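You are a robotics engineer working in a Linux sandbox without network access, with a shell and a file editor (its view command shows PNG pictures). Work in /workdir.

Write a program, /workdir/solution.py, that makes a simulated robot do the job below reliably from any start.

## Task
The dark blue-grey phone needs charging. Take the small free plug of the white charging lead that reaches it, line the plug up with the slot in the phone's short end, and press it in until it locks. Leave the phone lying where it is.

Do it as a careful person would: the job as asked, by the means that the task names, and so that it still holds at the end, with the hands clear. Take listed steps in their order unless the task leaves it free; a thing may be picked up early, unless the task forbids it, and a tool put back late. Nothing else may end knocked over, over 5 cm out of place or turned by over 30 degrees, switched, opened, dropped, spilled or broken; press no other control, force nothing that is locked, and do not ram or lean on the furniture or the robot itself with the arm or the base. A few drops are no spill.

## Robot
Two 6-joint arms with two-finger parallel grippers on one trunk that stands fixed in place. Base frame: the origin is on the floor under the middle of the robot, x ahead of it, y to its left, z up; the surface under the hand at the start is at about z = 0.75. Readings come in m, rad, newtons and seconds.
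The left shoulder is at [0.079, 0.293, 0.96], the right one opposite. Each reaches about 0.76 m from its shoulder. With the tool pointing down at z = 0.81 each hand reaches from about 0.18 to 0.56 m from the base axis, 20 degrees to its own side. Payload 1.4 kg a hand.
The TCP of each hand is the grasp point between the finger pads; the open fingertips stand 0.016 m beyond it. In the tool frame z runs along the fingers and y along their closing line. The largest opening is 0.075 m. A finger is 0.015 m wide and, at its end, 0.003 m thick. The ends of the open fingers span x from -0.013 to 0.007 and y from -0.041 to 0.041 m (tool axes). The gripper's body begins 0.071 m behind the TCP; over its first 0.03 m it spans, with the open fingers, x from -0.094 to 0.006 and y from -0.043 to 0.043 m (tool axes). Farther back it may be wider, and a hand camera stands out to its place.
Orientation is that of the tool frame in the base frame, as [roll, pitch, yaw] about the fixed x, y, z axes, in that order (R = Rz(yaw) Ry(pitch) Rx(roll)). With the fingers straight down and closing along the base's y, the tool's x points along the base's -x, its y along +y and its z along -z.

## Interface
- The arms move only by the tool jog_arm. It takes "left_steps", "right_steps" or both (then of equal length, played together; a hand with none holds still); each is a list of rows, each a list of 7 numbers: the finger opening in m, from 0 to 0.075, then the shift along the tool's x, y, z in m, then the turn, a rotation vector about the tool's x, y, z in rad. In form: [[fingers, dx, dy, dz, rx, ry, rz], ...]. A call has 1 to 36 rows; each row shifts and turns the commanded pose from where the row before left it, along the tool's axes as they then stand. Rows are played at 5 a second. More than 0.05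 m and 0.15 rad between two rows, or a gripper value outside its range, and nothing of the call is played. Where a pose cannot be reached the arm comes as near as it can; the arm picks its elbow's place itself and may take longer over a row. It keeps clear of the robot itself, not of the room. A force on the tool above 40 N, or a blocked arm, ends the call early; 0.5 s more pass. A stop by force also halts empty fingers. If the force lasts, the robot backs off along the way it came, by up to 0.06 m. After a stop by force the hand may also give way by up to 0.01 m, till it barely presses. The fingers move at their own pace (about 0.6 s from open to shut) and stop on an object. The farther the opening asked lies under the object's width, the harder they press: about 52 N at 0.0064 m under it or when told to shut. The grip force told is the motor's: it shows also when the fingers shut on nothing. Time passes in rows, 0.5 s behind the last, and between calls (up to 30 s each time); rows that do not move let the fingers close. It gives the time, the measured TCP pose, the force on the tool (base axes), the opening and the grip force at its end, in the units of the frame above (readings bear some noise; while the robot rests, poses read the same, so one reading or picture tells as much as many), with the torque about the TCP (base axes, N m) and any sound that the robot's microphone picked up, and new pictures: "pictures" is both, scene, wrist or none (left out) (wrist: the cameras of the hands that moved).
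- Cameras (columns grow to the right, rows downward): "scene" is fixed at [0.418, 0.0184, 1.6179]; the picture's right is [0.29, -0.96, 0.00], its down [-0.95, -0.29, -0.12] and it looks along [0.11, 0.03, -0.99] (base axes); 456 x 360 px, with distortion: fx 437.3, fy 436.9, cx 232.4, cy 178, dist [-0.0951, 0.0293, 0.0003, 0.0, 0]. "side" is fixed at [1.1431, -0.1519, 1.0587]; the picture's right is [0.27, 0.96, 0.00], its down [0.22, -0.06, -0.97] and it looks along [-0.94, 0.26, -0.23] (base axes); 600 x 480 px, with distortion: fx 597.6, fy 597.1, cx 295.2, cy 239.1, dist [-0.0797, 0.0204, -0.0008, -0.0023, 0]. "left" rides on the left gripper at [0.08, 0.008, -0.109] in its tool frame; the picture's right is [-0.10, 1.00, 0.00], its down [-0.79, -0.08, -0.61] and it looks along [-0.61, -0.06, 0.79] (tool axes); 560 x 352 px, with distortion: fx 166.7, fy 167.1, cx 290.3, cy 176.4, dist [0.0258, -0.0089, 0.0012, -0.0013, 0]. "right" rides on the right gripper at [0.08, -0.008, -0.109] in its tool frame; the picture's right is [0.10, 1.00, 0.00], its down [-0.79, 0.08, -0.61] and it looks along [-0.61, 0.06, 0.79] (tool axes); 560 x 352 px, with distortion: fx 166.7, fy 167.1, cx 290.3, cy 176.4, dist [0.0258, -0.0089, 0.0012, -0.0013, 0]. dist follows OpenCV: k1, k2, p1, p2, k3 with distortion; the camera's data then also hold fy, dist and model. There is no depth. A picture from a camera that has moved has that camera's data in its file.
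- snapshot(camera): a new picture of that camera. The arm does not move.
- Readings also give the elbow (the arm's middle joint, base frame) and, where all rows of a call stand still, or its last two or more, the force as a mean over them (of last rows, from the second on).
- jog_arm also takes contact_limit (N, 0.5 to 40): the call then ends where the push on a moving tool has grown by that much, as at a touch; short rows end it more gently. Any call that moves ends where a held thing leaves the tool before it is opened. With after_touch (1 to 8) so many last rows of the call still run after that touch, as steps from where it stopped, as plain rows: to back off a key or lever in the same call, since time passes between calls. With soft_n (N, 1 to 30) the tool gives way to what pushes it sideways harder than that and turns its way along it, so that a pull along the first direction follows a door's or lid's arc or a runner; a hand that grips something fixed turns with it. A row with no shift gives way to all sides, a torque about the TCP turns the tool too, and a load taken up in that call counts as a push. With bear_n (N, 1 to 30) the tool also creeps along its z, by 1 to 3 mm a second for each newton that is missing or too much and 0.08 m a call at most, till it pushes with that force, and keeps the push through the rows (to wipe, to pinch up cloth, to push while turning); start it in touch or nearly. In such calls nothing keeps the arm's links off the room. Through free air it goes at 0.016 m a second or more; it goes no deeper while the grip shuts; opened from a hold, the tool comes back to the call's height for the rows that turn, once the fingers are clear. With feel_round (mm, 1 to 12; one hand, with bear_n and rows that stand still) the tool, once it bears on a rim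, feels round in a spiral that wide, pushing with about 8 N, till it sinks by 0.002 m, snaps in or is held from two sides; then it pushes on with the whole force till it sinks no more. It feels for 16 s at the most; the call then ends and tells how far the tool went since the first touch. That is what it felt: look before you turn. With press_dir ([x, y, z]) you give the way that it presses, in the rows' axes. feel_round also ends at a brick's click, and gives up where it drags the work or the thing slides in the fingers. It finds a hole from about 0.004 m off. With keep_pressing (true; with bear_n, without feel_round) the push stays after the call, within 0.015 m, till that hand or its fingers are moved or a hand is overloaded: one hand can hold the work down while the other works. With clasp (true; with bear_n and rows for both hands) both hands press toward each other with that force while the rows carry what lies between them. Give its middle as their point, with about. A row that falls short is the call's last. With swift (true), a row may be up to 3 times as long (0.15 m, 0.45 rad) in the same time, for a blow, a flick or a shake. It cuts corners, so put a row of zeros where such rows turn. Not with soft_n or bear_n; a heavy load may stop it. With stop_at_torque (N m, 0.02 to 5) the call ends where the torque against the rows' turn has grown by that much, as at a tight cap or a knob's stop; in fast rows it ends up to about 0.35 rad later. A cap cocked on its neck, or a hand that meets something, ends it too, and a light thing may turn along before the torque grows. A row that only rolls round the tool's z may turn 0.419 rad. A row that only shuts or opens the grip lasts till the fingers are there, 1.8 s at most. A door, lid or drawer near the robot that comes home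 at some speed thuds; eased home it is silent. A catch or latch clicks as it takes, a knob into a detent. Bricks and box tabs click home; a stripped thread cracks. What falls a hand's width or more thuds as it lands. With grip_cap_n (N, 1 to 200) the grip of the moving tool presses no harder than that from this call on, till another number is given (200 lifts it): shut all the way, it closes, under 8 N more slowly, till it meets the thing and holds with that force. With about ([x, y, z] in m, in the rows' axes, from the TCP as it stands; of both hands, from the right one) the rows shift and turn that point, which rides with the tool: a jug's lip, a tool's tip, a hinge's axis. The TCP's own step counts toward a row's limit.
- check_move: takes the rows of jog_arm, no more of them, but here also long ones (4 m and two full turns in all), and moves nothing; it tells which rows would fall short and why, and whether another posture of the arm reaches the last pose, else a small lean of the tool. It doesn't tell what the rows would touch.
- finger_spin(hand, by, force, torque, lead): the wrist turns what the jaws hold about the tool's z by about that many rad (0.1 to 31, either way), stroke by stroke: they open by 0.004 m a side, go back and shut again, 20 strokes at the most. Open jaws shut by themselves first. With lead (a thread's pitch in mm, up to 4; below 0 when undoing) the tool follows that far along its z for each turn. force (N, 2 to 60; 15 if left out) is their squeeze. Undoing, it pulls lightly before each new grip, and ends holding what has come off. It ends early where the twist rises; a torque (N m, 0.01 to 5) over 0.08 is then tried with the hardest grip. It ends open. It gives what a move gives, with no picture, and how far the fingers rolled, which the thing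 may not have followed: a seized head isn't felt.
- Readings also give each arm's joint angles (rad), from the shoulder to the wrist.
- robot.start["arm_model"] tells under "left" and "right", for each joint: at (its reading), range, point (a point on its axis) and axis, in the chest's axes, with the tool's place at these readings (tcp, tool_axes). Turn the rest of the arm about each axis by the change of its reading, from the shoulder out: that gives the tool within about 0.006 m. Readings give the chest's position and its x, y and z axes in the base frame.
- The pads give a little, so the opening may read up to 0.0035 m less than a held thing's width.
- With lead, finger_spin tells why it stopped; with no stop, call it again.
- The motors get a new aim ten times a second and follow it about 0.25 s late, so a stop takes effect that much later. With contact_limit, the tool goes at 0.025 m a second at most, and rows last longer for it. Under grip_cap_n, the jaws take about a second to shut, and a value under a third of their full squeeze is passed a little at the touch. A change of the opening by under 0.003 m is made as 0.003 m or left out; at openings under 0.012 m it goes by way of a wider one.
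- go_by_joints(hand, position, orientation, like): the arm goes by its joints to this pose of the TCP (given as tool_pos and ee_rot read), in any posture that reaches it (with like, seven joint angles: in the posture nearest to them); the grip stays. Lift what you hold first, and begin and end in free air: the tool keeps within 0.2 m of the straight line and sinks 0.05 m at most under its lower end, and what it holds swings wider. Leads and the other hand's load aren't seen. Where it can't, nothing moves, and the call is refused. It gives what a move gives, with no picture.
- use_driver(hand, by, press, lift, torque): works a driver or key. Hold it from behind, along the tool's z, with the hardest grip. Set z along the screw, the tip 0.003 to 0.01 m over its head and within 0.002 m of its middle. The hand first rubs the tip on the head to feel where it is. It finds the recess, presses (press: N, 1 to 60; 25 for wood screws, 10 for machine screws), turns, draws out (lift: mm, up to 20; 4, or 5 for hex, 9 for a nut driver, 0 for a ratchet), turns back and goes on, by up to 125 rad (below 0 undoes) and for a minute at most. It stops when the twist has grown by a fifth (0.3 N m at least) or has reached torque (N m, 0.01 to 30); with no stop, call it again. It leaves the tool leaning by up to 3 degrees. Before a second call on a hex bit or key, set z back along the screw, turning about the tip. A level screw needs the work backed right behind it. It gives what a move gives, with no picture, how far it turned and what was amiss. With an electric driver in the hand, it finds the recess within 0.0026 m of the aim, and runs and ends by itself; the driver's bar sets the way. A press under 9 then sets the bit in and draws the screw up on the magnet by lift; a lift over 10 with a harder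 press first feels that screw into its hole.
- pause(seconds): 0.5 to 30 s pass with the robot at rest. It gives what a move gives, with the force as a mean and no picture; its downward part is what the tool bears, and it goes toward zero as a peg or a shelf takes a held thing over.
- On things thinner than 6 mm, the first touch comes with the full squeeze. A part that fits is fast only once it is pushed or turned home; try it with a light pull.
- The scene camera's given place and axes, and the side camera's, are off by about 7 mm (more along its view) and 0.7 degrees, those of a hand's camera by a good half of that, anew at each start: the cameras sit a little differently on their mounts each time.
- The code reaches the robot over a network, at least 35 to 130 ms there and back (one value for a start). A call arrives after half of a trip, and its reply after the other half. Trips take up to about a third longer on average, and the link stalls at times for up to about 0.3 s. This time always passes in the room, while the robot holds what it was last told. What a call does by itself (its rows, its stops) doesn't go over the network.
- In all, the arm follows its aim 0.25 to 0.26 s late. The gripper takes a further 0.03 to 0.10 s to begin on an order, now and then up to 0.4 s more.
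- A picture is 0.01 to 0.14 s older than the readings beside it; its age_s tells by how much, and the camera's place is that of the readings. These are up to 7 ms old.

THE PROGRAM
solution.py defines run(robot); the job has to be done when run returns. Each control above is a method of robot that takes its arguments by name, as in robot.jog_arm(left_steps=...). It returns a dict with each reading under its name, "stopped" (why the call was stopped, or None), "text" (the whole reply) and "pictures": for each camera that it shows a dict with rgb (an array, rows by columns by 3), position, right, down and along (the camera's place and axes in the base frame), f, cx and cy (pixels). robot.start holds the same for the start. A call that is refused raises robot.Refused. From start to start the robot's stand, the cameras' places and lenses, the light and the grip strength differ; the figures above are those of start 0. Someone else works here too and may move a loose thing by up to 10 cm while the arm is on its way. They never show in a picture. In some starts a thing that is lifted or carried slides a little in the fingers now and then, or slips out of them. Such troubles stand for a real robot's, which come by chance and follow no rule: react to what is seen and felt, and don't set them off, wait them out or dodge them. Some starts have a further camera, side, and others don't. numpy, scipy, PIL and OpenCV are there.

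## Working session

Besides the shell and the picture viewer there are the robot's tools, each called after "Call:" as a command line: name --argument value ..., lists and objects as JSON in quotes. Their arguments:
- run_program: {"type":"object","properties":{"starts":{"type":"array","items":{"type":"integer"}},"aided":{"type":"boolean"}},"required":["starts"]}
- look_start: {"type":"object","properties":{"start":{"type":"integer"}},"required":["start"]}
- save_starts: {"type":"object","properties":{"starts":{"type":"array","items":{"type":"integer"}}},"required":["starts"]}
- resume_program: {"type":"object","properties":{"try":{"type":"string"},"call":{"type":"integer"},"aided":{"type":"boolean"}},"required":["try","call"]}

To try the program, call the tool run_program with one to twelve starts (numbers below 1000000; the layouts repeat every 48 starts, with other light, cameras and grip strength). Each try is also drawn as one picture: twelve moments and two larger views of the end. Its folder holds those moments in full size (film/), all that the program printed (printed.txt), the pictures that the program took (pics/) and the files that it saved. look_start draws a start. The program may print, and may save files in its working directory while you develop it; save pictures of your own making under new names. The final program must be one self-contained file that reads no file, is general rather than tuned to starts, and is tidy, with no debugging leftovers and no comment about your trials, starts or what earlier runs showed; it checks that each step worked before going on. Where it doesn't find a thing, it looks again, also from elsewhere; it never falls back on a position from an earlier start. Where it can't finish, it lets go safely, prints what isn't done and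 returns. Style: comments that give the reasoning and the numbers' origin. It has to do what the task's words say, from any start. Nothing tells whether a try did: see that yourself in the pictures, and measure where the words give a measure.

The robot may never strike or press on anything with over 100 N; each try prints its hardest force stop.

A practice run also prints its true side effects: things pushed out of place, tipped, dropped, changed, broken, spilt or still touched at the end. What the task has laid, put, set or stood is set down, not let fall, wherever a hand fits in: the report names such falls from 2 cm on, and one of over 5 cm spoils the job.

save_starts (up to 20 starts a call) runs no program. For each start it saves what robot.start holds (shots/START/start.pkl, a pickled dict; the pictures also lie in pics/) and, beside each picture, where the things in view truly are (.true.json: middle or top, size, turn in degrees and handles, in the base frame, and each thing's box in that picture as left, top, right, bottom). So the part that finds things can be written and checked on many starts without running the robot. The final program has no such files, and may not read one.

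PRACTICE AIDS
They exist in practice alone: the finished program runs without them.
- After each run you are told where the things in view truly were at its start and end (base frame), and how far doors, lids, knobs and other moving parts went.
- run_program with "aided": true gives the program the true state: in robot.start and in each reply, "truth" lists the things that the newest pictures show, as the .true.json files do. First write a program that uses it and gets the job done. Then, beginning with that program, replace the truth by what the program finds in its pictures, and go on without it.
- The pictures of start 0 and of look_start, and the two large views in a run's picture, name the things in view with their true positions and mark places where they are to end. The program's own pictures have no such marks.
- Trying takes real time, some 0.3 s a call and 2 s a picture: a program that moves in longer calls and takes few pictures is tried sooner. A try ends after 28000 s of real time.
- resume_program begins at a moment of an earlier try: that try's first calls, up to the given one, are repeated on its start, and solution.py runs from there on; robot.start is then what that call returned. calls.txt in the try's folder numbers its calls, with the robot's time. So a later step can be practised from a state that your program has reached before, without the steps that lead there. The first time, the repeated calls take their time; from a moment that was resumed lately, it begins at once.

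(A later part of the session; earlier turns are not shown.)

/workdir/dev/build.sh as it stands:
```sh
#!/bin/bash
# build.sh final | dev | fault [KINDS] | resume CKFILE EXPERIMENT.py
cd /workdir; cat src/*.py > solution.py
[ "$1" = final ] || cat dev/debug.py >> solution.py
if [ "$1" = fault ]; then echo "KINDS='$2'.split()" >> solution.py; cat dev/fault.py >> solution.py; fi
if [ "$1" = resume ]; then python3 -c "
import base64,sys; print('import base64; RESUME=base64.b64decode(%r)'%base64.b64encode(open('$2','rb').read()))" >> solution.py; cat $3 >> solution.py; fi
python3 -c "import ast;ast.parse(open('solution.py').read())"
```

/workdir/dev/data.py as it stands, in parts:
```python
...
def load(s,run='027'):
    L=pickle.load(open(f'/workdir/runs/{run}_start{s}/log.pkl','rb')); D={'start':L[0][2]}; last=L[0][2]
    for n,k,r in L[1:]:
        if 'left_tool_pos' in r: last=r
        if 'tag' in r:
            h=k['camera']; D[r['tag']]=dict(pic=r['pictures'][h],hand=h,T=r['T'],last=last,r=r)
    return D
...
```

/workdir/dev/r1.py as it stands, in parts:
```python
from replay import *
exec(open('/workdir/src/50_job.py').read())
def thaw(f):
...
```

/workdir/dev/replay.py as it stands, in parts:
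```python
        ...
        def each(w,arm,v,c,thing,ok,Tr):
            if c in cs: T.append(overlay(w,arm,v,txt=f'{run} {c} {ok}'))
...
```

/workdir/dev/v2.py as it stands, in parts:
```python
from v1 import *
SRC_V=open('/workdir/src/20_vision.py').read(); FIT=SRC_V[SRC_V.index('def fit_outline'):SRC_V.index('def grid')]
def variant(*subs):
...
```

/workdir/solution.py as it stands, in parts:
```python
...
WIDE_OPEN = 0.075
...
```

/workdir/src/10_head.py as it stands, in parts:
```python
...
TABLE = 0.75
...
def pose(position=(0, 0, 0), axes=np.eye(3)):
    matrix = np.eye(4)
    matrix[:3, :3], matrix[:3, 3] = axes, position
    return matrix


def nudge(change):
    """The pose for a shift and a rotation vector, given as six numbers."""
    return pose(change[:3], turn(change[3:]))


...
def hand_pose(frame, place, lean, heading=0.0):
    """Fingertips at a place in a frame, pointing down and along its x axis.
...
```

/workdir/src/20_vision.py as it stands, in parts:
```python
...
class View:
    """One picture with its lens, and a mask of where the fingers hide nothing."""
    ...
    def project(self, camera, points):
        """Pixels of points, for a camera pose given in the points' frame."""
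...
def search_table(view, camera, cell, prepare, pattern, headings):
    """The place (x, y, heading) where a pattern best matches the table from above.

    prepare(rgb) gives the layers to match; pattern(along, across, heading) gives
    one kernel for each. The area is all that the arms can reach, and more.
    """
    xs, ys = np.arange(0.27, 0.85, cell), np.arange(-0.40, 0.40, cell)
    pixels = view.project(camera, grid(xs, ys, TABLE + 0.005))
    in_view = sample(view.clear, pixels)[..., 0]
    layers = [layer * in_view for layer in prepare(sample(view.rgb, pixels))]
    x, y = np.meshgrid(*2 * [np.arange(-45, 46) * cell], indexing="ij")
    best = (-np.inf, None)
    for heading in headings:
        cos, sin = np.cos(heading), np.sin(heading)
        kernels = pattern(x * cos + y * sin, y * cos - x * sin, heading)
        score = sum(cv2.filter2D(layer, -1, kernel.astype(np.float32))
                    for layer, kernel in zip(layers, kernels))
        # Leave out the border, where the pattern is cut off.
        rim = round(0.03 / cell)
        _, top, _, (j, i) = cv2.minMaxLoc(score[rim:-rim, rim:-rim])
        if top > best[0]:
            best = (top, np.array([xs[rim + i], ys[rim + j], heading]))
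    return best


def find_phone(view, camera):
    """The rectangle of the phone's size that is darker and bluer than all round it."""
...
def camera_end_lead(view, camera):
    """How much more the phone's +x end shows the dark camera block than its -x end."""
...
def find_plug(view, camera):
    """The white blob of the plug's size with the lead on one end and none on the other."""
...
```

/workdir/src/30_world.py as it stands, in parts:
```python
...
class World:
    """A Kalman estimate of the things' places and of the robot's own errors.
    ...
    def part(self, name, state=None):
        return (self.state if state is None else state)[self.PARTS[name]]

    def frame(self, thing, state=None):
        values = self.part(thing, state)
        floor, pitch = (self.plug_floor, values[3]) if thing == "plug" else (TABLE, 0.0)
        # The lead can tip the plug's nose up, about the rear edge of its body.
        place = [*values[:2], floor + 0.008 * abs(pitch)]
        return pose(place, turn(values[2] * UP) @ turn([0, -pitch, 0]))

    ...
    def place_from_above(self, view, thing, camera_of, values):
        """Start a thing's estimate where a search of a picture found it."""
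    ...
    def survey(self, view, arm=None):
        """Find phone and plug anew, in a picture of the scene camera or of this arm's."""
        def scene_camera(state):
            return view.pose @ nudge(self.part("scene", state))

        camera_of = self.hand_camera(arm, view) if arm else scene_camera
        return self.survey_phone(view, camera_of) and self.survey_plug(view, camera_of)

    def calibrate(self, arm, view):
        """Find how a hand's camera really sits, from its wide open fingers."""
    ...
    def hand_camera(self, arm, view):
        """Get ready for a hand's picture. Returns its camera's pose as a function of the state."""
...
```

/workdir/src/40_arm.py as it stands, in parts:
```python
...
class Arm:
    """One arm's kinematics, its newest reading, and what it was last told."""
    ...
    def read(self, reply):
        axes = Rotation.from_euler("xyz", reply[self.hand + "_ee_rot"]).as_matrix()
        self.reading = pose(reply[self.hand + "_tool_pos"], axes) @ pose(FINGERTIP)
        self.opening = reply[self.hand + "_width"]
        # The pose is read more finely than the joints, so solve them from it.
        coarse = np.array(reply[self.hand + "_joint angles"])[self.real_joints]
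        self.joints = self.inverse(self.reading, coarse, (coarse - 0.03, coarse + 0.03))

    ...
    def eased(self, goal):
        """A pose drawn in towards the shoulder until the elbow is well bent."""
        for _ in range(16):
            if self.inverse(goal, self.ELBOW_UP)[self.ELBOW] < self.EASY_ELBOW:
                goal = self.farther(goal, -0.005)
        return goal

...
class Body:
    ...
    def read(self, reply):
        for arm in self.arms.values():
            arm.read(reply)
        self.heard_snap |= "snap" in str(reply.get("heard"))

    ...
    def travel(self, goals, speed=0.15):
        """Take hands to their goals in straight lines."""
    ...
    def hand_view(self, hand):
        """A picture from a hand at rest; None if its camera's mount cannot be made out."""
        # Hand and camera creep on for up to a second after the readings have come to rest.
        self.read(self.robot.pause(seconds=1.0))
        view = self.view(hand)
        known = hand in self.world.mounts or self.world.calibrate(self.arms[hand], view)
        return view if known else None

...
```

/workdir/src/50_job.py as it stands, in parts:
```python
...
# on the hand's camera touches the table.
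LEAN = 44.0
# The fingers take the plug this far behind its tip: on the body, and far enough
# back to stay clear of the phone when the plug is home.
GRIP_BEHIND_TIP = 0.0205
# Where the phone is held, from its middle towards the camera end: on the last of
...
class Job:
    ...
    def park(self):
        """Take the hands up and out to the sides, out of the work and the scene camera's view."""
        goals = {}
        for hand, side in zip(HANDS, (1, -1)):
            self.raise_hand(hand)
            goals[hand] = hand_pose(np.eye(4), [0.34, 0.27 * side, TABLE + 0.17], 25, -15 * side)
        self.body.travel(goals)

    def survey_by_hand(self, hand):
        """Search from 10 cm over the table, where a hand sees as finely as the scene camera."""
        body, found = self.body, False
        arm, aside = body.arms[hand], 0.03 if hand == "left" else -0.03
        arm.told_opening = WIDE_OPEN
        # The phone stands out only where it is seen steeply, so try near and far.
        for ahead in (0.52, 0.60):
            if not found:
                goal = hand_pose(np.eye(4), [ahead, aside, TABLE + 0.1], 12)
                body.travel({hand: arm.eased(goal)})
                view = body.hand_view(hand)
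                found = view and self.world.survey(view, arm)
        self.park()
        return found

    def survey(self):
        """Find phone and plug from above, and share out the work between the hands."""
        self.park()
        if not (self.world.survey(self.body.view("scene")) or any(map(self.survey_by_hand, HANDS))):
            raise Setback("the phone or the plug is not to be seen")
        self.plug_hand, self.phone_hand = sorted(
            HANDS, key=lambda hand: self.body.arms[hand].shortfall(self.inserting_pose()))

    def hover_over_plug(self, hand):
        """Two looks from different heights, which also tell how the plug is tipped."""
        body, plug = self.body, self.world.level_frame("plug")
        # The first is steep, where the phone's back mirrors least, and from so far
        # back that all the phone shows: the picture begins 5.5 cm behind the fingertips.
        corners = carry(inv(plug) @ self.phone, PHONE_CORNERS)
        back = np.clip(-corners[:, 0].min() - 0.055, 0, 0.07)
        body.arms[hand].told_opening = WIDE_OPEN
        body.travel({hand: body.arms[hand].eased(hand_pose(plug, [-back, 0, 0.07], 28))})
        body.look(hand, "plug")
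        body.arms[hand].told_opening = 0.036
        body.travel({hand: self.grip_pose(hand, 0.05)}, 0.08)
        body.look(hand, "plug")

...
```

Call:
run_program --starts '[96,106,111,112]' --aided true

```text
start 96: the program ran to its end; ended at 490 s after 268 calls; force stops 0; side effects: phone was pushed out of place; picture: runs/050_start96/film.png
truly, at the start (base frame, m): phone lead plug middle [0.64, 0.13, 0.753], turned -90.0 degrees; phone middle [0.58, 0.063, 0.754], turned -180.0 degrees; storage box lid middle [0.737, 0.416, 0.827], turned to 182.3 degrees (shut 0.0, open 182.0); ink pad middle [0.584, -0.397, 0.757], turned -94.0 degrees
truly, at the end (base frame, m): phone lead plug middle [0.508, -0.359, 0.756], turned -81.0 degrees; phone middle [0.589, -0.335, 0.756], turned 107.0 degrees; ink pad middle [0.594, -0.434, 0.757], turned -81.0 degrees; ink pad lid middle [0.67, -0.423, 0.753], turned to 179.5 degrees (shut 0.0, open 180.0); storage box lid middle [0.737, 0.416, 0.827], turned to 182.3 degrees (shut 0.0, open 182.0)
truly, parts that move: storage box lid turns from 0 (shut) to 182 (open) degrees: 182.3 at the start, 182.3 to 182.3 on the way, 182.3 at the end; ink pad lid turns from 0 (shut) to 180 (open) degrees: 179.5 at the start, 179.5 to 179.5 on the way, 179.5 at the end
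Setback: the phone or the plug is not to be seen
Setback: the phone or the plug is not to be seen
Setback: the phone or the plug is not to be seen
Setback: the phone or the plug is not to be seen
Setback: the left camera does not show the phone where it was
Setback: the phone or the plug is not to be seen
Plugged in.

start 106: the program ran to its end; ended at 239 s after 161 calls; force stops 0; side effects: none; picture: runs/050_start106/film.png
truly, at the start (base frame, m): phone lead plug middle [0.64, 0.13, 0.753], turned -90.0 degrees; phone middle [0.58, 0.063, 0.754], turned 180.0 degrees
truly, at the end (base frame, m): phone lead plug middle [0.64, 0.13, 0.753], turned -90.0 degrees; phone middle [0.58, 0.063, 0.754], turned 180.0 degrees; ink pad middle [0.584, -0.398, 0.757], turned -94.0 degrees; ink pad lid middle [0.66, -0.403, 0.753], turned to 179.5 degrees (shut 0.0, open 180.0); storage box lid middle [0.737, 0.416, 0.827], turned to 182.3 degrees (shut 0.0, open 182.0)
truly, parts that move: ink pad lid turns from 0 (shut) to 180 (open) degrees: 179.5 at the start, 179.5 to 179.5 on the way, 179.5 at the end; storage box lid turns from 0 (shut) to 182 (open) degrees: 182.3 at the start, 182.3 to 182.3 on the way, 182.3 at the end
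Setback: the phone or the plug is not to be seen
Setback: the phone or the plug is not to be seen
Setback: the phone or the plug is not to be seen
Setback: the phone or the plug is not to be seen
Setback: the phone or the plug is not to be seen
Setback: the phone or the plug is not to be seen
Setback: the phone or the plug is not to be seen
Setback: the phone or the plug is not to be seen
Setback: the phone or the plug is not to be seen
Setback: the phone or the plug is not to be seen
Not done: the plug is not locked in the phone (the phone or the plug is not to be seen).

start 111: the program ran to its end; ended at 195 s after 113 calls; force stops 0; side effects: none; picture: runs/050_start111/film.png
truly, at the start (base frame, m): phone lead plug middle [0.64, 0.13, 0.753], turned -90.0 degrees; phone middle [0.58, 0.063, 0.754], turned 180.0 degrees
truly, at the end (base frame, m): phone lead plug middle [0.579, -0.019, 0.754], turned -1.0 degrees; phone middle [0.579, 0.064, 0.754], turned 179.0 degrees; ink pad middle [0.584, -0.398, 0.757], turned -94.0 degrees; ink pad lid middle [0.66, -0.403, 0.753], turned to 179.5 degrees (shut 0.0, open 180.0); storage box lid middle [0.737, 0.416, 0.827], turned to 182.3 degrees (shut 0.0, open 182.0)
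truly, parts that move: ink pad lid turns from 0 (shut) to 180 (open) degrees: 179.5 at the start, 179.5 to 179.5 on the way, 179.5 at the end; storage box lid turns from 0 (shut) to 182 (open) degrees: 182.3 at the start, 182.3 to 182.3 on the way, 182.3 at the end
Plugged in.

start 112: the program ran to its end; ended at 126 s after 70 calls; force stops 0; side effects: none; picture: runs/050_start112/film.png
truly, at the start (base frame, m): phone lead plug middle [0.59, 0.03, 0.753], turned -90.0 degrees; phone middle [0.53, -0.037, 0.754], turned 180.0 degrees; storage box lid middle [0.687, 0.316, 0.827], turned to 182.3 degrees (shut 0.0, open 182.0)
truly, at the end (base frame, m): phone lead plug middle [0.53, -0.119, 0.754], turned 0.0 degrees; phone middle [0.529, -0.035, 0.754], turned -179.0 degrees; ink pad middle [0.534, -0.498, 0.757], turned -94.0 degrees; storage box lid middle [0.687, 0.316, 0.827], turned to 182.3 degrees (shut 0.0, open 182.0); ink pad lid middle [0.61, -0.503, 0.753], turned to 179.5 degrees (shut 0.0, open 180.0); storage box middle [0.678, 0.461, 0.798], turned -87.0 degrees
truly, parts that move: storage box lid turns from 0 (shut) to 182 (open) degrees: 182.3 at the start, 182.3 to 182.3 on the way, 182.3 at the end; ink pad lid turns from 0 (shut) to 180 (open) degrees: 179.5 at the start, 179.5 to 179.5 on the way, 179.5 at the end
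Plugged in.
```

```bash
cd /workdir; python3 - <<'E'
import re
L=open('runs/050_start96/trace.txt').read().split('\n'); prev=None
for i,l in enumerate(L):
    m=re.search(r'ph \[(\S+) (\S+) \S+\] \S+ \S+ z',l)
    if m and prev and abs(float(m[2])-prev)>20: break
    if m: prev=float(m[2])
for l in L[i-42:i+3]: print(re.sub(r'lead \[[^]]*\] ','',l)[:250])
E
```

```text
  178 t308 l5 [2.9 51.7 99.6] l13.4 r-1.0 h-88.2 d5 q3 0.46 F[-6.2 1.6 -0.3] w75.0 T tip [6.5 -1.0 -0.2] y0 p0 ph [581.0 66.0 754.0] 0 90 z1-7/9
  179 pause {'seconds': 1.0}
  180 snapshot {'camera': 'left'}
park
raise_hand left
raise_hand right
  181 t313 l10 [199.4 245.4 171.9] l25.5 r-0.0 h-103.3 d3 q3 2.18 F[5.0 -1.3 1.9] w75.0 r10 [-339.2 228.5 169.1] l25.2 r-0.4 h-72.9 d2 q3 2.19 F[0.6 -1.5 1.3] w74.8 T tip [6.5 -1.0 -0.2] y0 p0 ph [581.0 66.0 754.0] 0 90 z1-7/9
survey_by_hand right
  182 t315 r9 [-117.6 98.2 100.3] l12.0 r-0.2 h-88.2 d5 q3 0.92 F[-9.7 -6.3 -1.7] w74.8 T tip [6.5 -1.0 -0.2] y0 p0 ph [581.0 66.0 754.0] 0 90 z1-7/9
  183 pause {'seconds': 1.0}
  184 snapshot {'camera': 'right'}
      fit phone_outline 0.65 0.65 depth -inf L[-0.0 -0.0 -0.0][0.0 -0.0 0.0] R[8.3 1.0 -5.7][-0.2 -1.9 1.7] ph [619.6 -371.4] 175.2 plug [509.1 -326.7][58.9 0.1]
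      fit plug_outline 0.72 0.70 depth -inf L[-0.0 -0.0 -0.0][0.0 -0.0 0.0] R[8.1 1.7 -4.1][-0.0 -1.9 1.7] ph [619.4 -371.2] 355.2 plug [588.9 -24.1][90.3 1.9]
park
raise_hand left
raise_hand right
  185 t321 l10 [-335.4 615.8 165.2] l23.8 r-0.5 h-10.2 d1 q3 2.19 F[0.2 -0.1 0.0] w75.0 r10 [-284.1 77.3 171.8] l25.8 r-0.0 h19.8 d5 q3 2.17 F[3.8 1.0 1.4] w74.8 T tip [6.5 -1.0 -0.2] y0 p0 ph [581.0 66.0 754.0] 0 90 z1-7/9
hover_over_plug right
  186 t325 r14 [-103.2 249.4 70.2] l27.8 r0.7 h95.3 d6 q3 0.92 F[-6.8 -1.9 -0.1] w74.8 T tip [6.5 -1.0 -0.2] y0 p0 ph [581.0 66.0 754.0] 0 90 z1-7/9
  187 pause {'seconds': 1.0}
  188 snapshot {'camera': 'right'}
      fit phone_outline 0.00 0.00 depth -inf L[-0.0 -0.0 -0.0][0.0 -0.0 0.0] R[9.9 1.2 -4.4][-0.0 -2.7 1.6] ph [619.4 -371.2] 355.2 plug [588.9 -24.1][90.3 1.9]
      fit plug_outline 0.77 0.77 depth -inf L[-0.0 -0.0 -0.0][0.0 -0.0 0.0] R[10.3 -0.7 -3.3][0.2 -2.9 1.9] ph [623.2 -369.7] 355.8 plug [590.5 -22.2][87.7 -0.9]
  189 t330 r10 [-59.2 342.5 49.8] l43.7 r-1.8 h91.4 d7 q3 0.52 F[-4.7 -1.0 0.3] w35.8 T tip [6.5 -1.0 -0.2] y0 p0 ph [581.0 66.0 754.0] 0 90 z1-7/9
  190 pause {'seconds': 1.0}
  191 snapshot {'camera': 'right'}
      fit phone_outline 0.00 0.00 depth -inf L[-0.0 -0.0 -0.0][0.0 -0.0 0.0] R[9.7 -0.5 -2.0][0.2 -3.4 1.4] ph [623.2 -369.7] 355.8 plug [590.5 -22.2][87.7 -0.9]
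      fit plug_outline 0.79 0.79 depth -inf L[-0.0 -0.0 -0.0][0.0 -0.0 0.0] R[10.4 -2.4 -2.1][0.6 -3.3 1.4] ph [628.3 -368.5] 356.5 plug [591.0 -21.4][88.4 -2.2]
seated
seated
     -> False
grip_plug right
  192 t335 r8 [-57.9 341.0 10.1] l44.5 r-0.8 h91.3 d6 q3 0.47 F[-0.5 -0.7 1.4] w35.8 T tip [6.5 -1.0 -0.2] y0 p0 ph [581.0 66.0 754.0] 0 90 z1-7/9
settle
  193 t336 r4 [-59.2 340.1 6.5] l44.4 r-0.6 h91.4 d3 q3 0.48 F[0.4 -0.5 0.6] w35.8 T tip [6.5 -1.0 -0.2] y0 p0 ph [581.0 66.0 754.0] 0 90 z1-7/9
touch_down
  194 t339 r12 [-58.1 339.7 -0.8] l44.5 r-0.8 h91.8 d12 q3 0.46 F[-3.8 -0.1 2.0] w35.8 T tip [6.5 -1.0 -0.2] y0 p0 ph [581.0 66.0 754.0] 0 90 z1-7/9
settle
  195 t341 r7 [-60.8 340.0 -1.0] l44.7 r-0.1 h91.7 d12 q3 0.48 F[-0.3 0.1 2.9] w10.8 T tip [6.5 0.3 -0.2] y-1 p0 ph [580.0 66.0 754.0] -1 90 z1-7/9
carry_plug
raise_hand
  196 t343 r7 [-63.4 336.6 28.0] l43.8 r0.3 h91.1 d20 q3 0.46 F[4.4 1.2 -1.9] w10.8 tip [9.2 357.2 27.7] T tip [7.4 0.1 27.5] y0 p-1 ph [578.0 61.0 768.0] -2 79 z29-35/37
  197 t349 r23 [-123.8 -0.3 28.2] l43.1 r0.6 h10.5 d17 q3 2.15 F[0.2 0.2 -1.7] w10.8 tip [-30.4 3.5 27.6] T tip [6.4 0.1 29.8] y-7 p0 ph [580.0 -334.0 770.0] -76 78 z31-38/40
hold_phone
  198 t356 l31 [-62.6 107.5 75.0] l-5.2 r59.3 h-166.3 d10 q3 0.47 F[-0.9 0.9 1.2] w75.0 tip [-30.4 3.5 27.6] T tip [6.2 -0.9 30.5] y-7 p-1 ph [580.0 -334.0 770.0] -76 78 z31-38/39
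```

View /workdir/runs/050_start96/film.png

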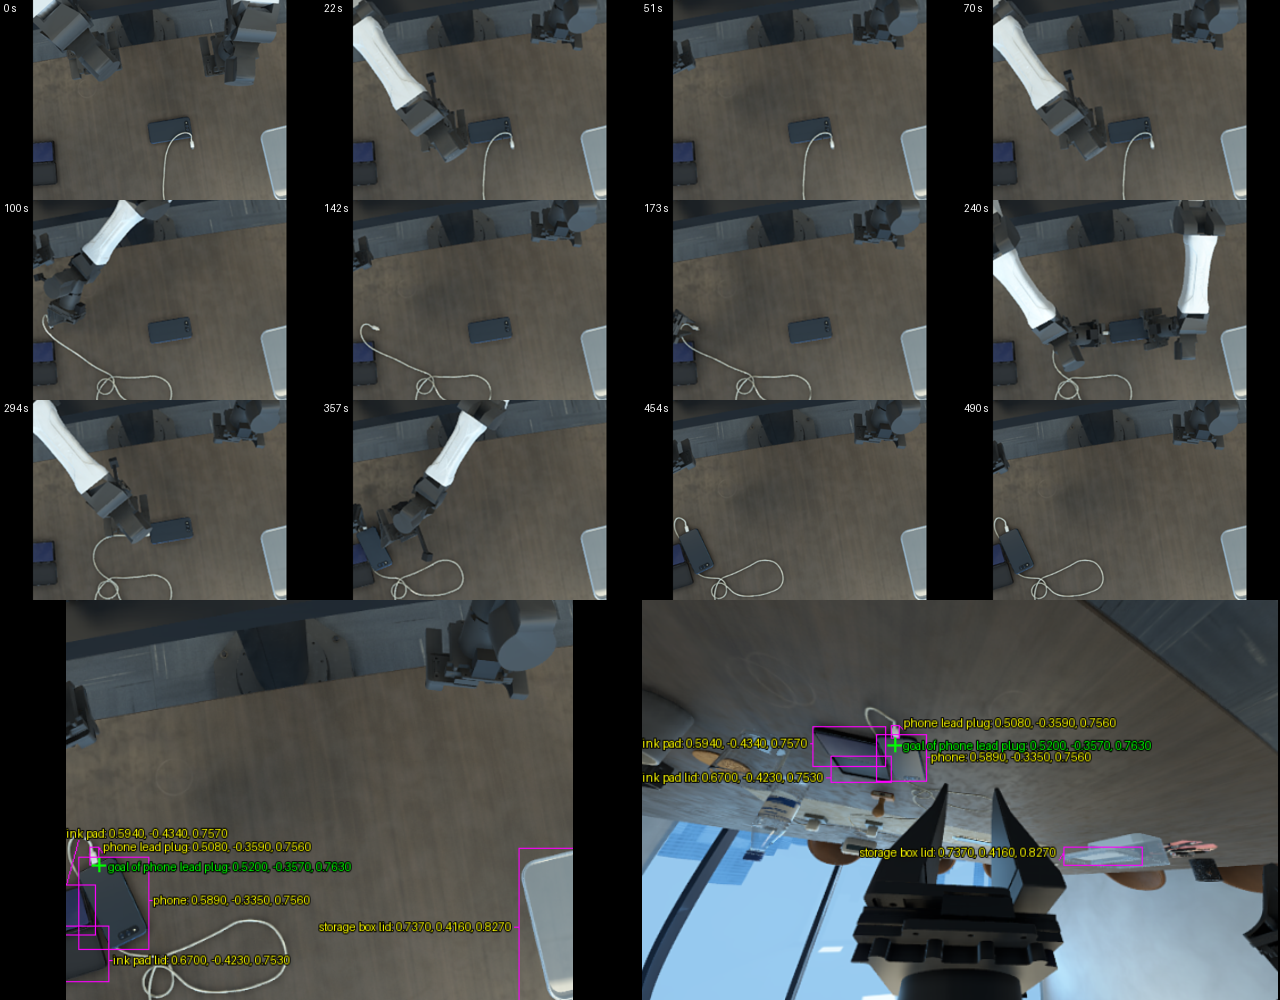

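```bash
cd /workdir
cat > dev/j5.py <<'E'
# offline: scores of the survey on logged pictures, for the true phone and the best rival
import sys,glob,pickle,numpy as np,cv2,re
from multiprocessing import Pool
cv2.setNumThreads(1)
src=''.join(open(f).read() for f in sorted(glob.glob('/workdir/src/*.py'))); exec(src)
start=pickle.load(open('/workdir/shots/0/start.pkl','rb'))
_fit=fit_outline; SH=[]
def fit_outline(*a):
    r=_fit(*a); SH.append(r[2]); return r
def one(d):
    L=pickle.load(open(d+'/log.pkl','rb')); out=[]; n=0
    for i,(name,k,r) in enumerate(L):
        if name!='snapshot': continue
        h=k['camera']; blind=d[-12:].split('_')[0][-3:] in('049','050') or '/049' in d or '/050' in d
        if h=='scene' and (blind or MODE!='scene'): continue
        if h!='scene' and (MODE=='scene' or L[i-1][2][h+'_tool_pos'][2]<0.85): continue
        n+=1
        if n>4: break
        T=r['T']; res=[]
        for rival in (0,1):
            w=World(); v=View(r['pictures'][h])
            if h=='scene': cam=lambda s:v.pose@nudge(w.part('scene',s))
            else:
                arm=Arm(h,start); arm.read(L[i-1][2])
                if not w.calibrate(arm,v): break
                cam=w.hand_camera(arm,v)
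            if rival:
                c=T['phone']['centre']; px=v.project(cam(w.state),pose([c[0],c[1],TABLE],np.diag([.09,.13,1.]))[:3]@np.array([[1,1,0,1],[1,-1,0,1],[-1,-1,0,1],[-1,1,0,1.]]).T.copy() .T.T if False else np.array([[c[0]+a*.06,c[1]+b*.1,TABLE] for a,b in((1,1),(1,-1),(-1,-1),(-1,1))]))
                cv2.fillPoly(v.clear,[px.round().astype(np.int32)],0)
            s,p=find_phone(v,cam(w.state)); SH.clear(); w.place_from_above(v,'phone',cam,p); sh=max(SH); lead=camera_end_lead(v,inv(w.frame('phone'))@cam(w.state))
            e=norm(p[:2]-T['phone']['centre'][:2]); res+=[s,sh,abs(lead),e]
            if not rival:
                s2,p2=find_plug(v,cam(w.state)); SH.clear(); w.place_from_above(v,'plug',cam,[*p2,.03]); res+=[s2,max(SH),norm(p2[:2]-T['phone lead plug']['centre'][:2])]
        if len(res)==11: out.append((d.split('/')[-1],i,h,res))
    return out
MODE=sys.argv[1]
ds=[d for p in sys.argv[2:] for d in sorted(glob.glob('/workdir/runs/'+p+'*'))]
R=[x for o in Pool(2).map(one,ds) for x in o]; A=np.array([x[3] for x in R]); np.set_printoptions(suppress=True,linewidth=200)
print('score share lead err | plug score share err | rival score share lead dist')
if MODE=='scene': print(len(A)); print(np.percentile(A,[0,5,50,95,100],axis=0).round(2))
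else:
    for x in R: print(x[0][4:],x[1],x[2][0],np.round(x[3],2))
E
timeout 550 python3 dev/j5.py hand 050_start96 050_start106
```

```text
score share lead err | plug score share err | rival score share lead dist
start96 4 l [0.58 0.87 0.54 0.01 0.29 0.5  0.09 0.41 0.26 0.19 0.41]
start96 7 l [0.76 0.62 0.29 0.01 0.33 0.62 0.03 0.45 0.38 0.17 0.42]
start96 11 r [0.74 0.83 0.4  0.01 0.53 0.87 0.   0.73 0.65 0.45 0.43]
start96 14 r [0.71 0.62 0.55 0.43 0.64 0.78 0.01 0.71 0.62 0.55 0.43]
start106 4 l [0.69 0.86 0.73 0.01 0.28 0.56 0.04 0.48 0.64 0.87 0.43]
start106 7 l [0.79 0.85 0.23 0.01 0.36 0.5  0.04 0.69 0.68 0.04 0.44]
start106 11 r [0.54 0.73 0.52 0.02 0.66 0.73 0.05 0.51 0.67 0.48 0.43]
start106 14 r [0.55 0.63 0.45 0.44 0.7  0.83 0.04 0.55 0.63 0.45 0.44]
```

```bash
cd /workdir; time timeout 570 python3 dev/j5.py scene 045 046 047 048
```

```text
score share lead err | plug score share err | rival score share lead dist
114
[[0.82 0.69 0.16 0.   0.68 0.76 0.   0.22 0.07 0.   0.17]
 [0.88 0.73 0.23 0.   0.76 0.83 0.   0.26 0.13 0.01 0.21]
 [0.94 0.84 0.32 0.01 0.82 0.9  0.01 0.61 0.42 0.07 0.36]
 [0.97 0.91 0.4  0.02 0.87 0.94 0.02 0.73 0.63 0.35 0.44]
 [0.98 0.93 0.44 0.02 0.9  0.96 0.03 0.76 0.7  0.59 0.45]]
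real	2m8.060s
user	3m55.009s
sys	0m7.565s
```

```bash
cd /workdir; python3 - <<'E'
import pickle,cv2,numpy as np
ims=[]
for d in('050_start96','050_start106'):
    L=pickle.load(open(f'runs/{d}/log.pkl','rb'))
    for i in(4,7,11,14):
        r=L[i][2]; h=L[i][1]['camera']; ims.append(r['pictures'][h]['rgb'][20:220,80:480]); print(L[i-1][2][h+'_tool_pos'],end=' ')
cv2.imwrite('view/a.png',np.vstack([np.hstack(ims[:4]),np.hstack(ims[4:])])[...,::-1])
E
```

```text
[0.4799, 0.0531, 0.867] [0.53, 0.0672, 0.8618] [0.4818, -0.0519, 0.8682] [0.5249, -0.0681, 0.866] [0.4814, 0.0528, 0.867] [0.53, 0.0678, 0.863] [0.4828, -0.052, 0.8663] [0.5296, -0.0661, 0.8705] 
```

View /workdir/view/a.png

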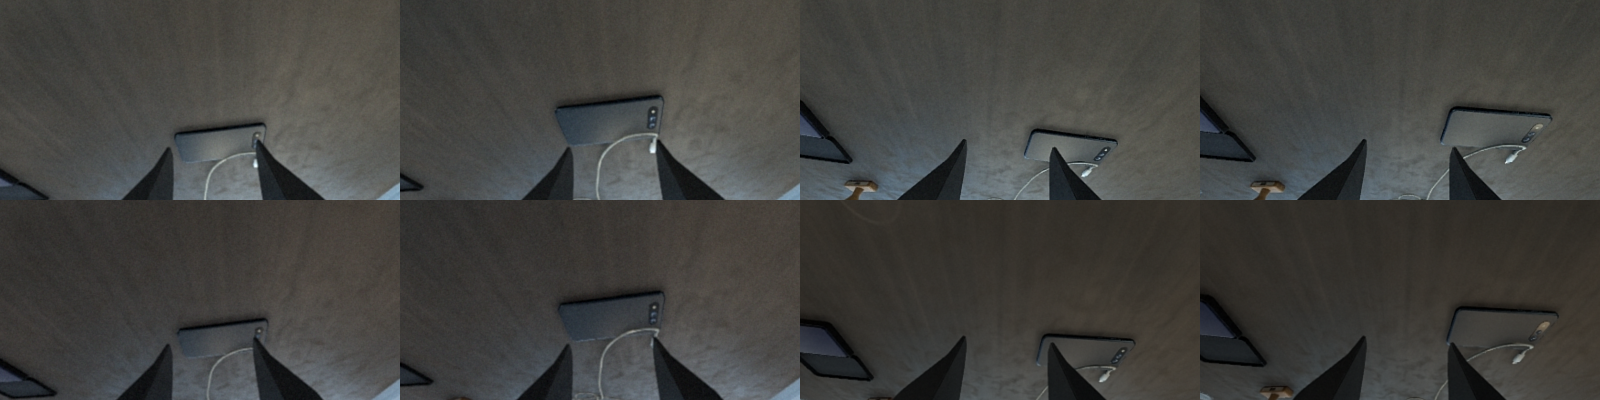

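```bash
cd /workdir; python3 - <<'E'
def sub(path,old,new):
    s=open(path).read(); assert s.count(old)==1,(path,old,s.count(old)); open(path,'w').write(s.replace(old,new))
H='/workdir/src/10_head.py'; V='/workdir/src/20_vision.py'; W='/workdir/src/30_world.py'; A='/workdir/src/40_arm.py'; J='/workdir/src/50_job.py'
sub(V,'''    one kernel for each. The area is all that the arms can reach, and more.
    """
    xs, ys = np.arange(0.27, 0.85, cell), np.arange(-0.40, 0.40, cell)''','''    one kernel for each. The area is all that both arms can reach, and some more.
    """
    xs, ys = np.arange(0.27, 0.85, cell), np.arange(-0.30, 0.30, cell)''')
sub(J,'''        # The phone stands out only where it is seen steeply, so try near and far.
        for ahead in (0.52, 0.60):
            if not found:
                goal = hand_pose(np.eye(4), [ahead, aside, TABLE + 0.1], 12)
''','''        # The phone stands out only where it is seen steeply, so try near and far.
        for ahead in (0.54, 0.64):
            if not found:
                goal = hand_pose(np.eye(4), [ahead, aside, TABLE + 0.1], LOOKING_LEAN)
''')
sub(J,'''LEAN = 44.0
''','''LEAN = 44.0
# The lean for a wide look: steep, yet enough to keep the fingers from hiding what lies ahead.
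LOOKING_LEAN = 28.0
''')
sub(J,'''        body.travel({hand: body.arms[hand].eased(hand_pose(plug, [-back, 0, 0.07], 28))})
''','''        body.travel({hand: body.arms[hand].eased(hand_pose(plug, [-back, 0, 0.07], LOOKING_LEAN))})
''')
E
awk 'length>100{print FILENAME":"FNR": "length}' src/*.py; timeout 570 python3 dev/j5.py scene 044 045 046 047 048
```

```text
score share lead err | plug score share err | rival score share lead dist
140
[[0.82 0.67 0.16 0.   0.67 0.76 0.   0.2  0.02 0.   0.05]
 [0.88 0.73 0.21 0.   0.74 0.83 0.   0.22 0.11 0.01 0.17]
 [0.94 0.84 0.32 0.01 0.82 0.9  0.01 0.29 0.26 0.09 0.24]
 [0.97 0.91 0.4  0.02 0.87 0.95 0.02 0.51 0.62 0.25 0.34]
 [0.98 0.93 0.45 0.02 0.9  0.96 0.03 0.7  0.7  0.44 0.36]]
```

```bash
cd /workdir; dev/build.sh fault blind
```

```text
(no output)
```

Call:
run_program --starts '[96,106,113]' --aided true

```text
start 96: the program ran to its end; ended at 244 s after 161 calls; force stops 0; side effects: none; picture: runs/051_start96/film.png
truly, at the start (base frame, m): phone lead plug middle [0.64, 0.13, 0.753], turned -90.0 degrees; phone middle [0.58, 0.063, 0.754], turned -180.0 degrees; storage box lid middle [0.737, 0.416, 0.827], turned to 182.3 degrees (shut 0.0, open 182.0); ink pad middle [0.584, -0.397, 0.757], turned -94.0 degrees
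truly, at the end (base frame, m): phone lead plug middle [0.64, 0.13, 0.753], turned -90.0 degrees; phone middle [0.58, 0.063, 0.754], turned -180.0 degrees; ink pad middle [0.584, -0.397, 0.757], turned -94.0 degrees; ink pad lid middle [0.66, -0.403, 0.753], turned to 179.5 degrees (shut 0.0, open 180.0); storage box lid middle [0.737, 0.416, 0.827], turned to 182.3 degrees (shut 0.0, open 182.0)
truly, parts that move: storage box lid turns from 0 (shut) to 182 (open) degrees: 182.3 at the start, 182.3 to 182.3 on the way, 182.3 at the end; ink pad lid turns from 0 (shut) to 180 (open) degrees: 179.5 at the start, 179.5 to 179.5 on the way, 179.5 at the end
Setback: the phone or the plug is not to be seen
Setback: the phone or the plug is not to be seen
Setback: the phone or the plug is not to be seen
Setback: the phone or the plug is not to be seen
Setback: the phone or the plug is not to be seen
Setback: the phone or the plug is not to be seen
Setback: the phone or the plug is not to be seen
Setback: the phone or the plug is not to be seen
Setback: the phone or the plug is not to be seen
Setback: the phone or the plug is not to be seen
Not done: the plug is not locked in the phone (the phone or the plug is not to be seen).

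start 106: the program ran to its end; ended at 346 s after 204 calls; force stops 0; side effects: none; picture: runs/051_start106/film.png
truly, at the start (base frame, m): phone lead plug middle [0.64, 0.13, 0.753], turned -90.0 degrees; phone middle [0.58, 0.063, 0.754], turned 180.0 degrees
truly, at the end (base frame, m): phone lead plug middle [0.583, -0.019, 0.754], turned 3.0 degrees; phone middle [0.578, 0.064, 0.754], turned -177.0 degrees; ink pad middle [0.584, -0.398, 0.757], turned -94.0 degrees; ink pad lid middle [0.66, -0.403, 0.753], turned to 179.5 degrees (shut 0.0, open 180.0); storage box lid middle [0.737, 0.416, 0.827], turned to 182.3 degrees (shut 0.0, open 182.0)
truly, parts that move: ink pad lid turns from 0 (shut) to 180 (open) degrees: 179.5 at the start, 179.5 to 179.5 on the way, 179.5 at the end; storage box lid turns from 0 (shut) to 182 (open) degrees: 182.3 at the start, 182.3 to 182.3 on the way, 182.3 at the end
Setback: the phone or the plug is not to be seen
Setback: the phone or the plug is not to be seen
Setback: the phone or the plug is not to be seen
Setback: the phone or the plug is not to be seen
Plugged in.

start 113: the program ran to its end; ended at 215 s after 115 calls; force stops 0; side effects: none; picture: runs/051_start113/film.png
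truly, at the start (base frame, m): phone lead plug middle [0.64, 0.08, 0.753], turned -90.0 degrees; phone middle [0.58, 0.013, 0.754], turned 180.0 degrees
truly, at the end (base frame, m): phone lead plug middle [0.579, -0.066, 0.754], turned 1.0 degrees; phone middle [0.578, 0.017, 0.754], turned -179.0 degrees; ink pad middle [0.584, -0.448, 0.757], turned -94.0 degrees; ink pad lid middle [0.66, -0.453, 0.753], turned to 179.5 degrees (shut 0.0, open 180.0); storage box lid middle [0.737, 0.366, 0.827], turned to 182.3 degrees (shut 0.0, open 182.0)
truly, parts that move: ink pad lid turns from 0 (shut) to 180 (open) degrees: 179.5 at the start, 179.5 to 179.5 on the way, 179.5 at the end; storage box lid turns from 0 (shut) to 182 (open) degrees: 182.3 at the start, 182.3 to 182.3 on the way, 182.3 at the end
Setback: the plug is not in the slot
Plugged in.
```

```bash
cd /workdir; python3 - <<'E'
def sub(path,old,new):
    s=open(path).read(); assert s.count(old)==1,(path,old,s.count(old)); open(path,'w').write(s.replace(old,new))
W='/workdir/src/30_world.py'; A='/workdir/src/40_arm.py'; J='/workdir/src/50_job.py'
s=open(J).read(); i=s.index('    def survey_by_hand('); j=s.index('    def survey(self)')
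s=s[:i]+'''    def survey_by_hand(self, hand):
        """Search from 10 cm over the table, where a hand sees as finely as the scene camera."""
        body, arm = self.body, self.body.arms[hand]
        aside = 0.03 if hand == "left" else -0.03
        arm.told_opening = WIDE_OPEN
        # The phone stands out only where it is seen steeply, so try near and far.
        for ahead in (0.54, 0.64):
            goal = hand_pose(np.eye(4), [ahead, aside, TABLE + 0.1], LOOKING_LEAN)
            body.travel({hand: arm.eased(goal)})
            view = body.hand_view(hand)
            found = view and self.world.survey(view, arm)
            if found:
                break
        self.park()
        return found

'''+s[j:]
open(J,'w').write(s)
for p in(W,A):
    s=open(p).read().rstrip('\n')+'\n\n\n'; open(p,'w').write(s)
E
dev/build.sh final; awk 'length>100{print FILENAME":"FNR": "length}' solution.py; wc -l solution.py; python3 -m pyflakes solution.py 2>&1 | head; grep -n -i "truth\|open(\|pickle\|start [0-9]\|trial\|run [0-9]" solution.py; cp solution.py dev/final_a.py
```

```text
1190 solution.py
python3.13: No module named pyflakes
222:    # Coarse: random trials on ever less blurred pictures, each round drawn
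236:        trials = random.multivariate_normal(np.zeros(6), spread, count)
237:        trials[0] = 0
238:        met = sample(steps, pixels + np.einsum("man,kn->kma", slopes, trials))
241:        guess = guess + trials[np.argmax(score - 0.004 * ((guess + trials) ** 2).sum(1))]
```

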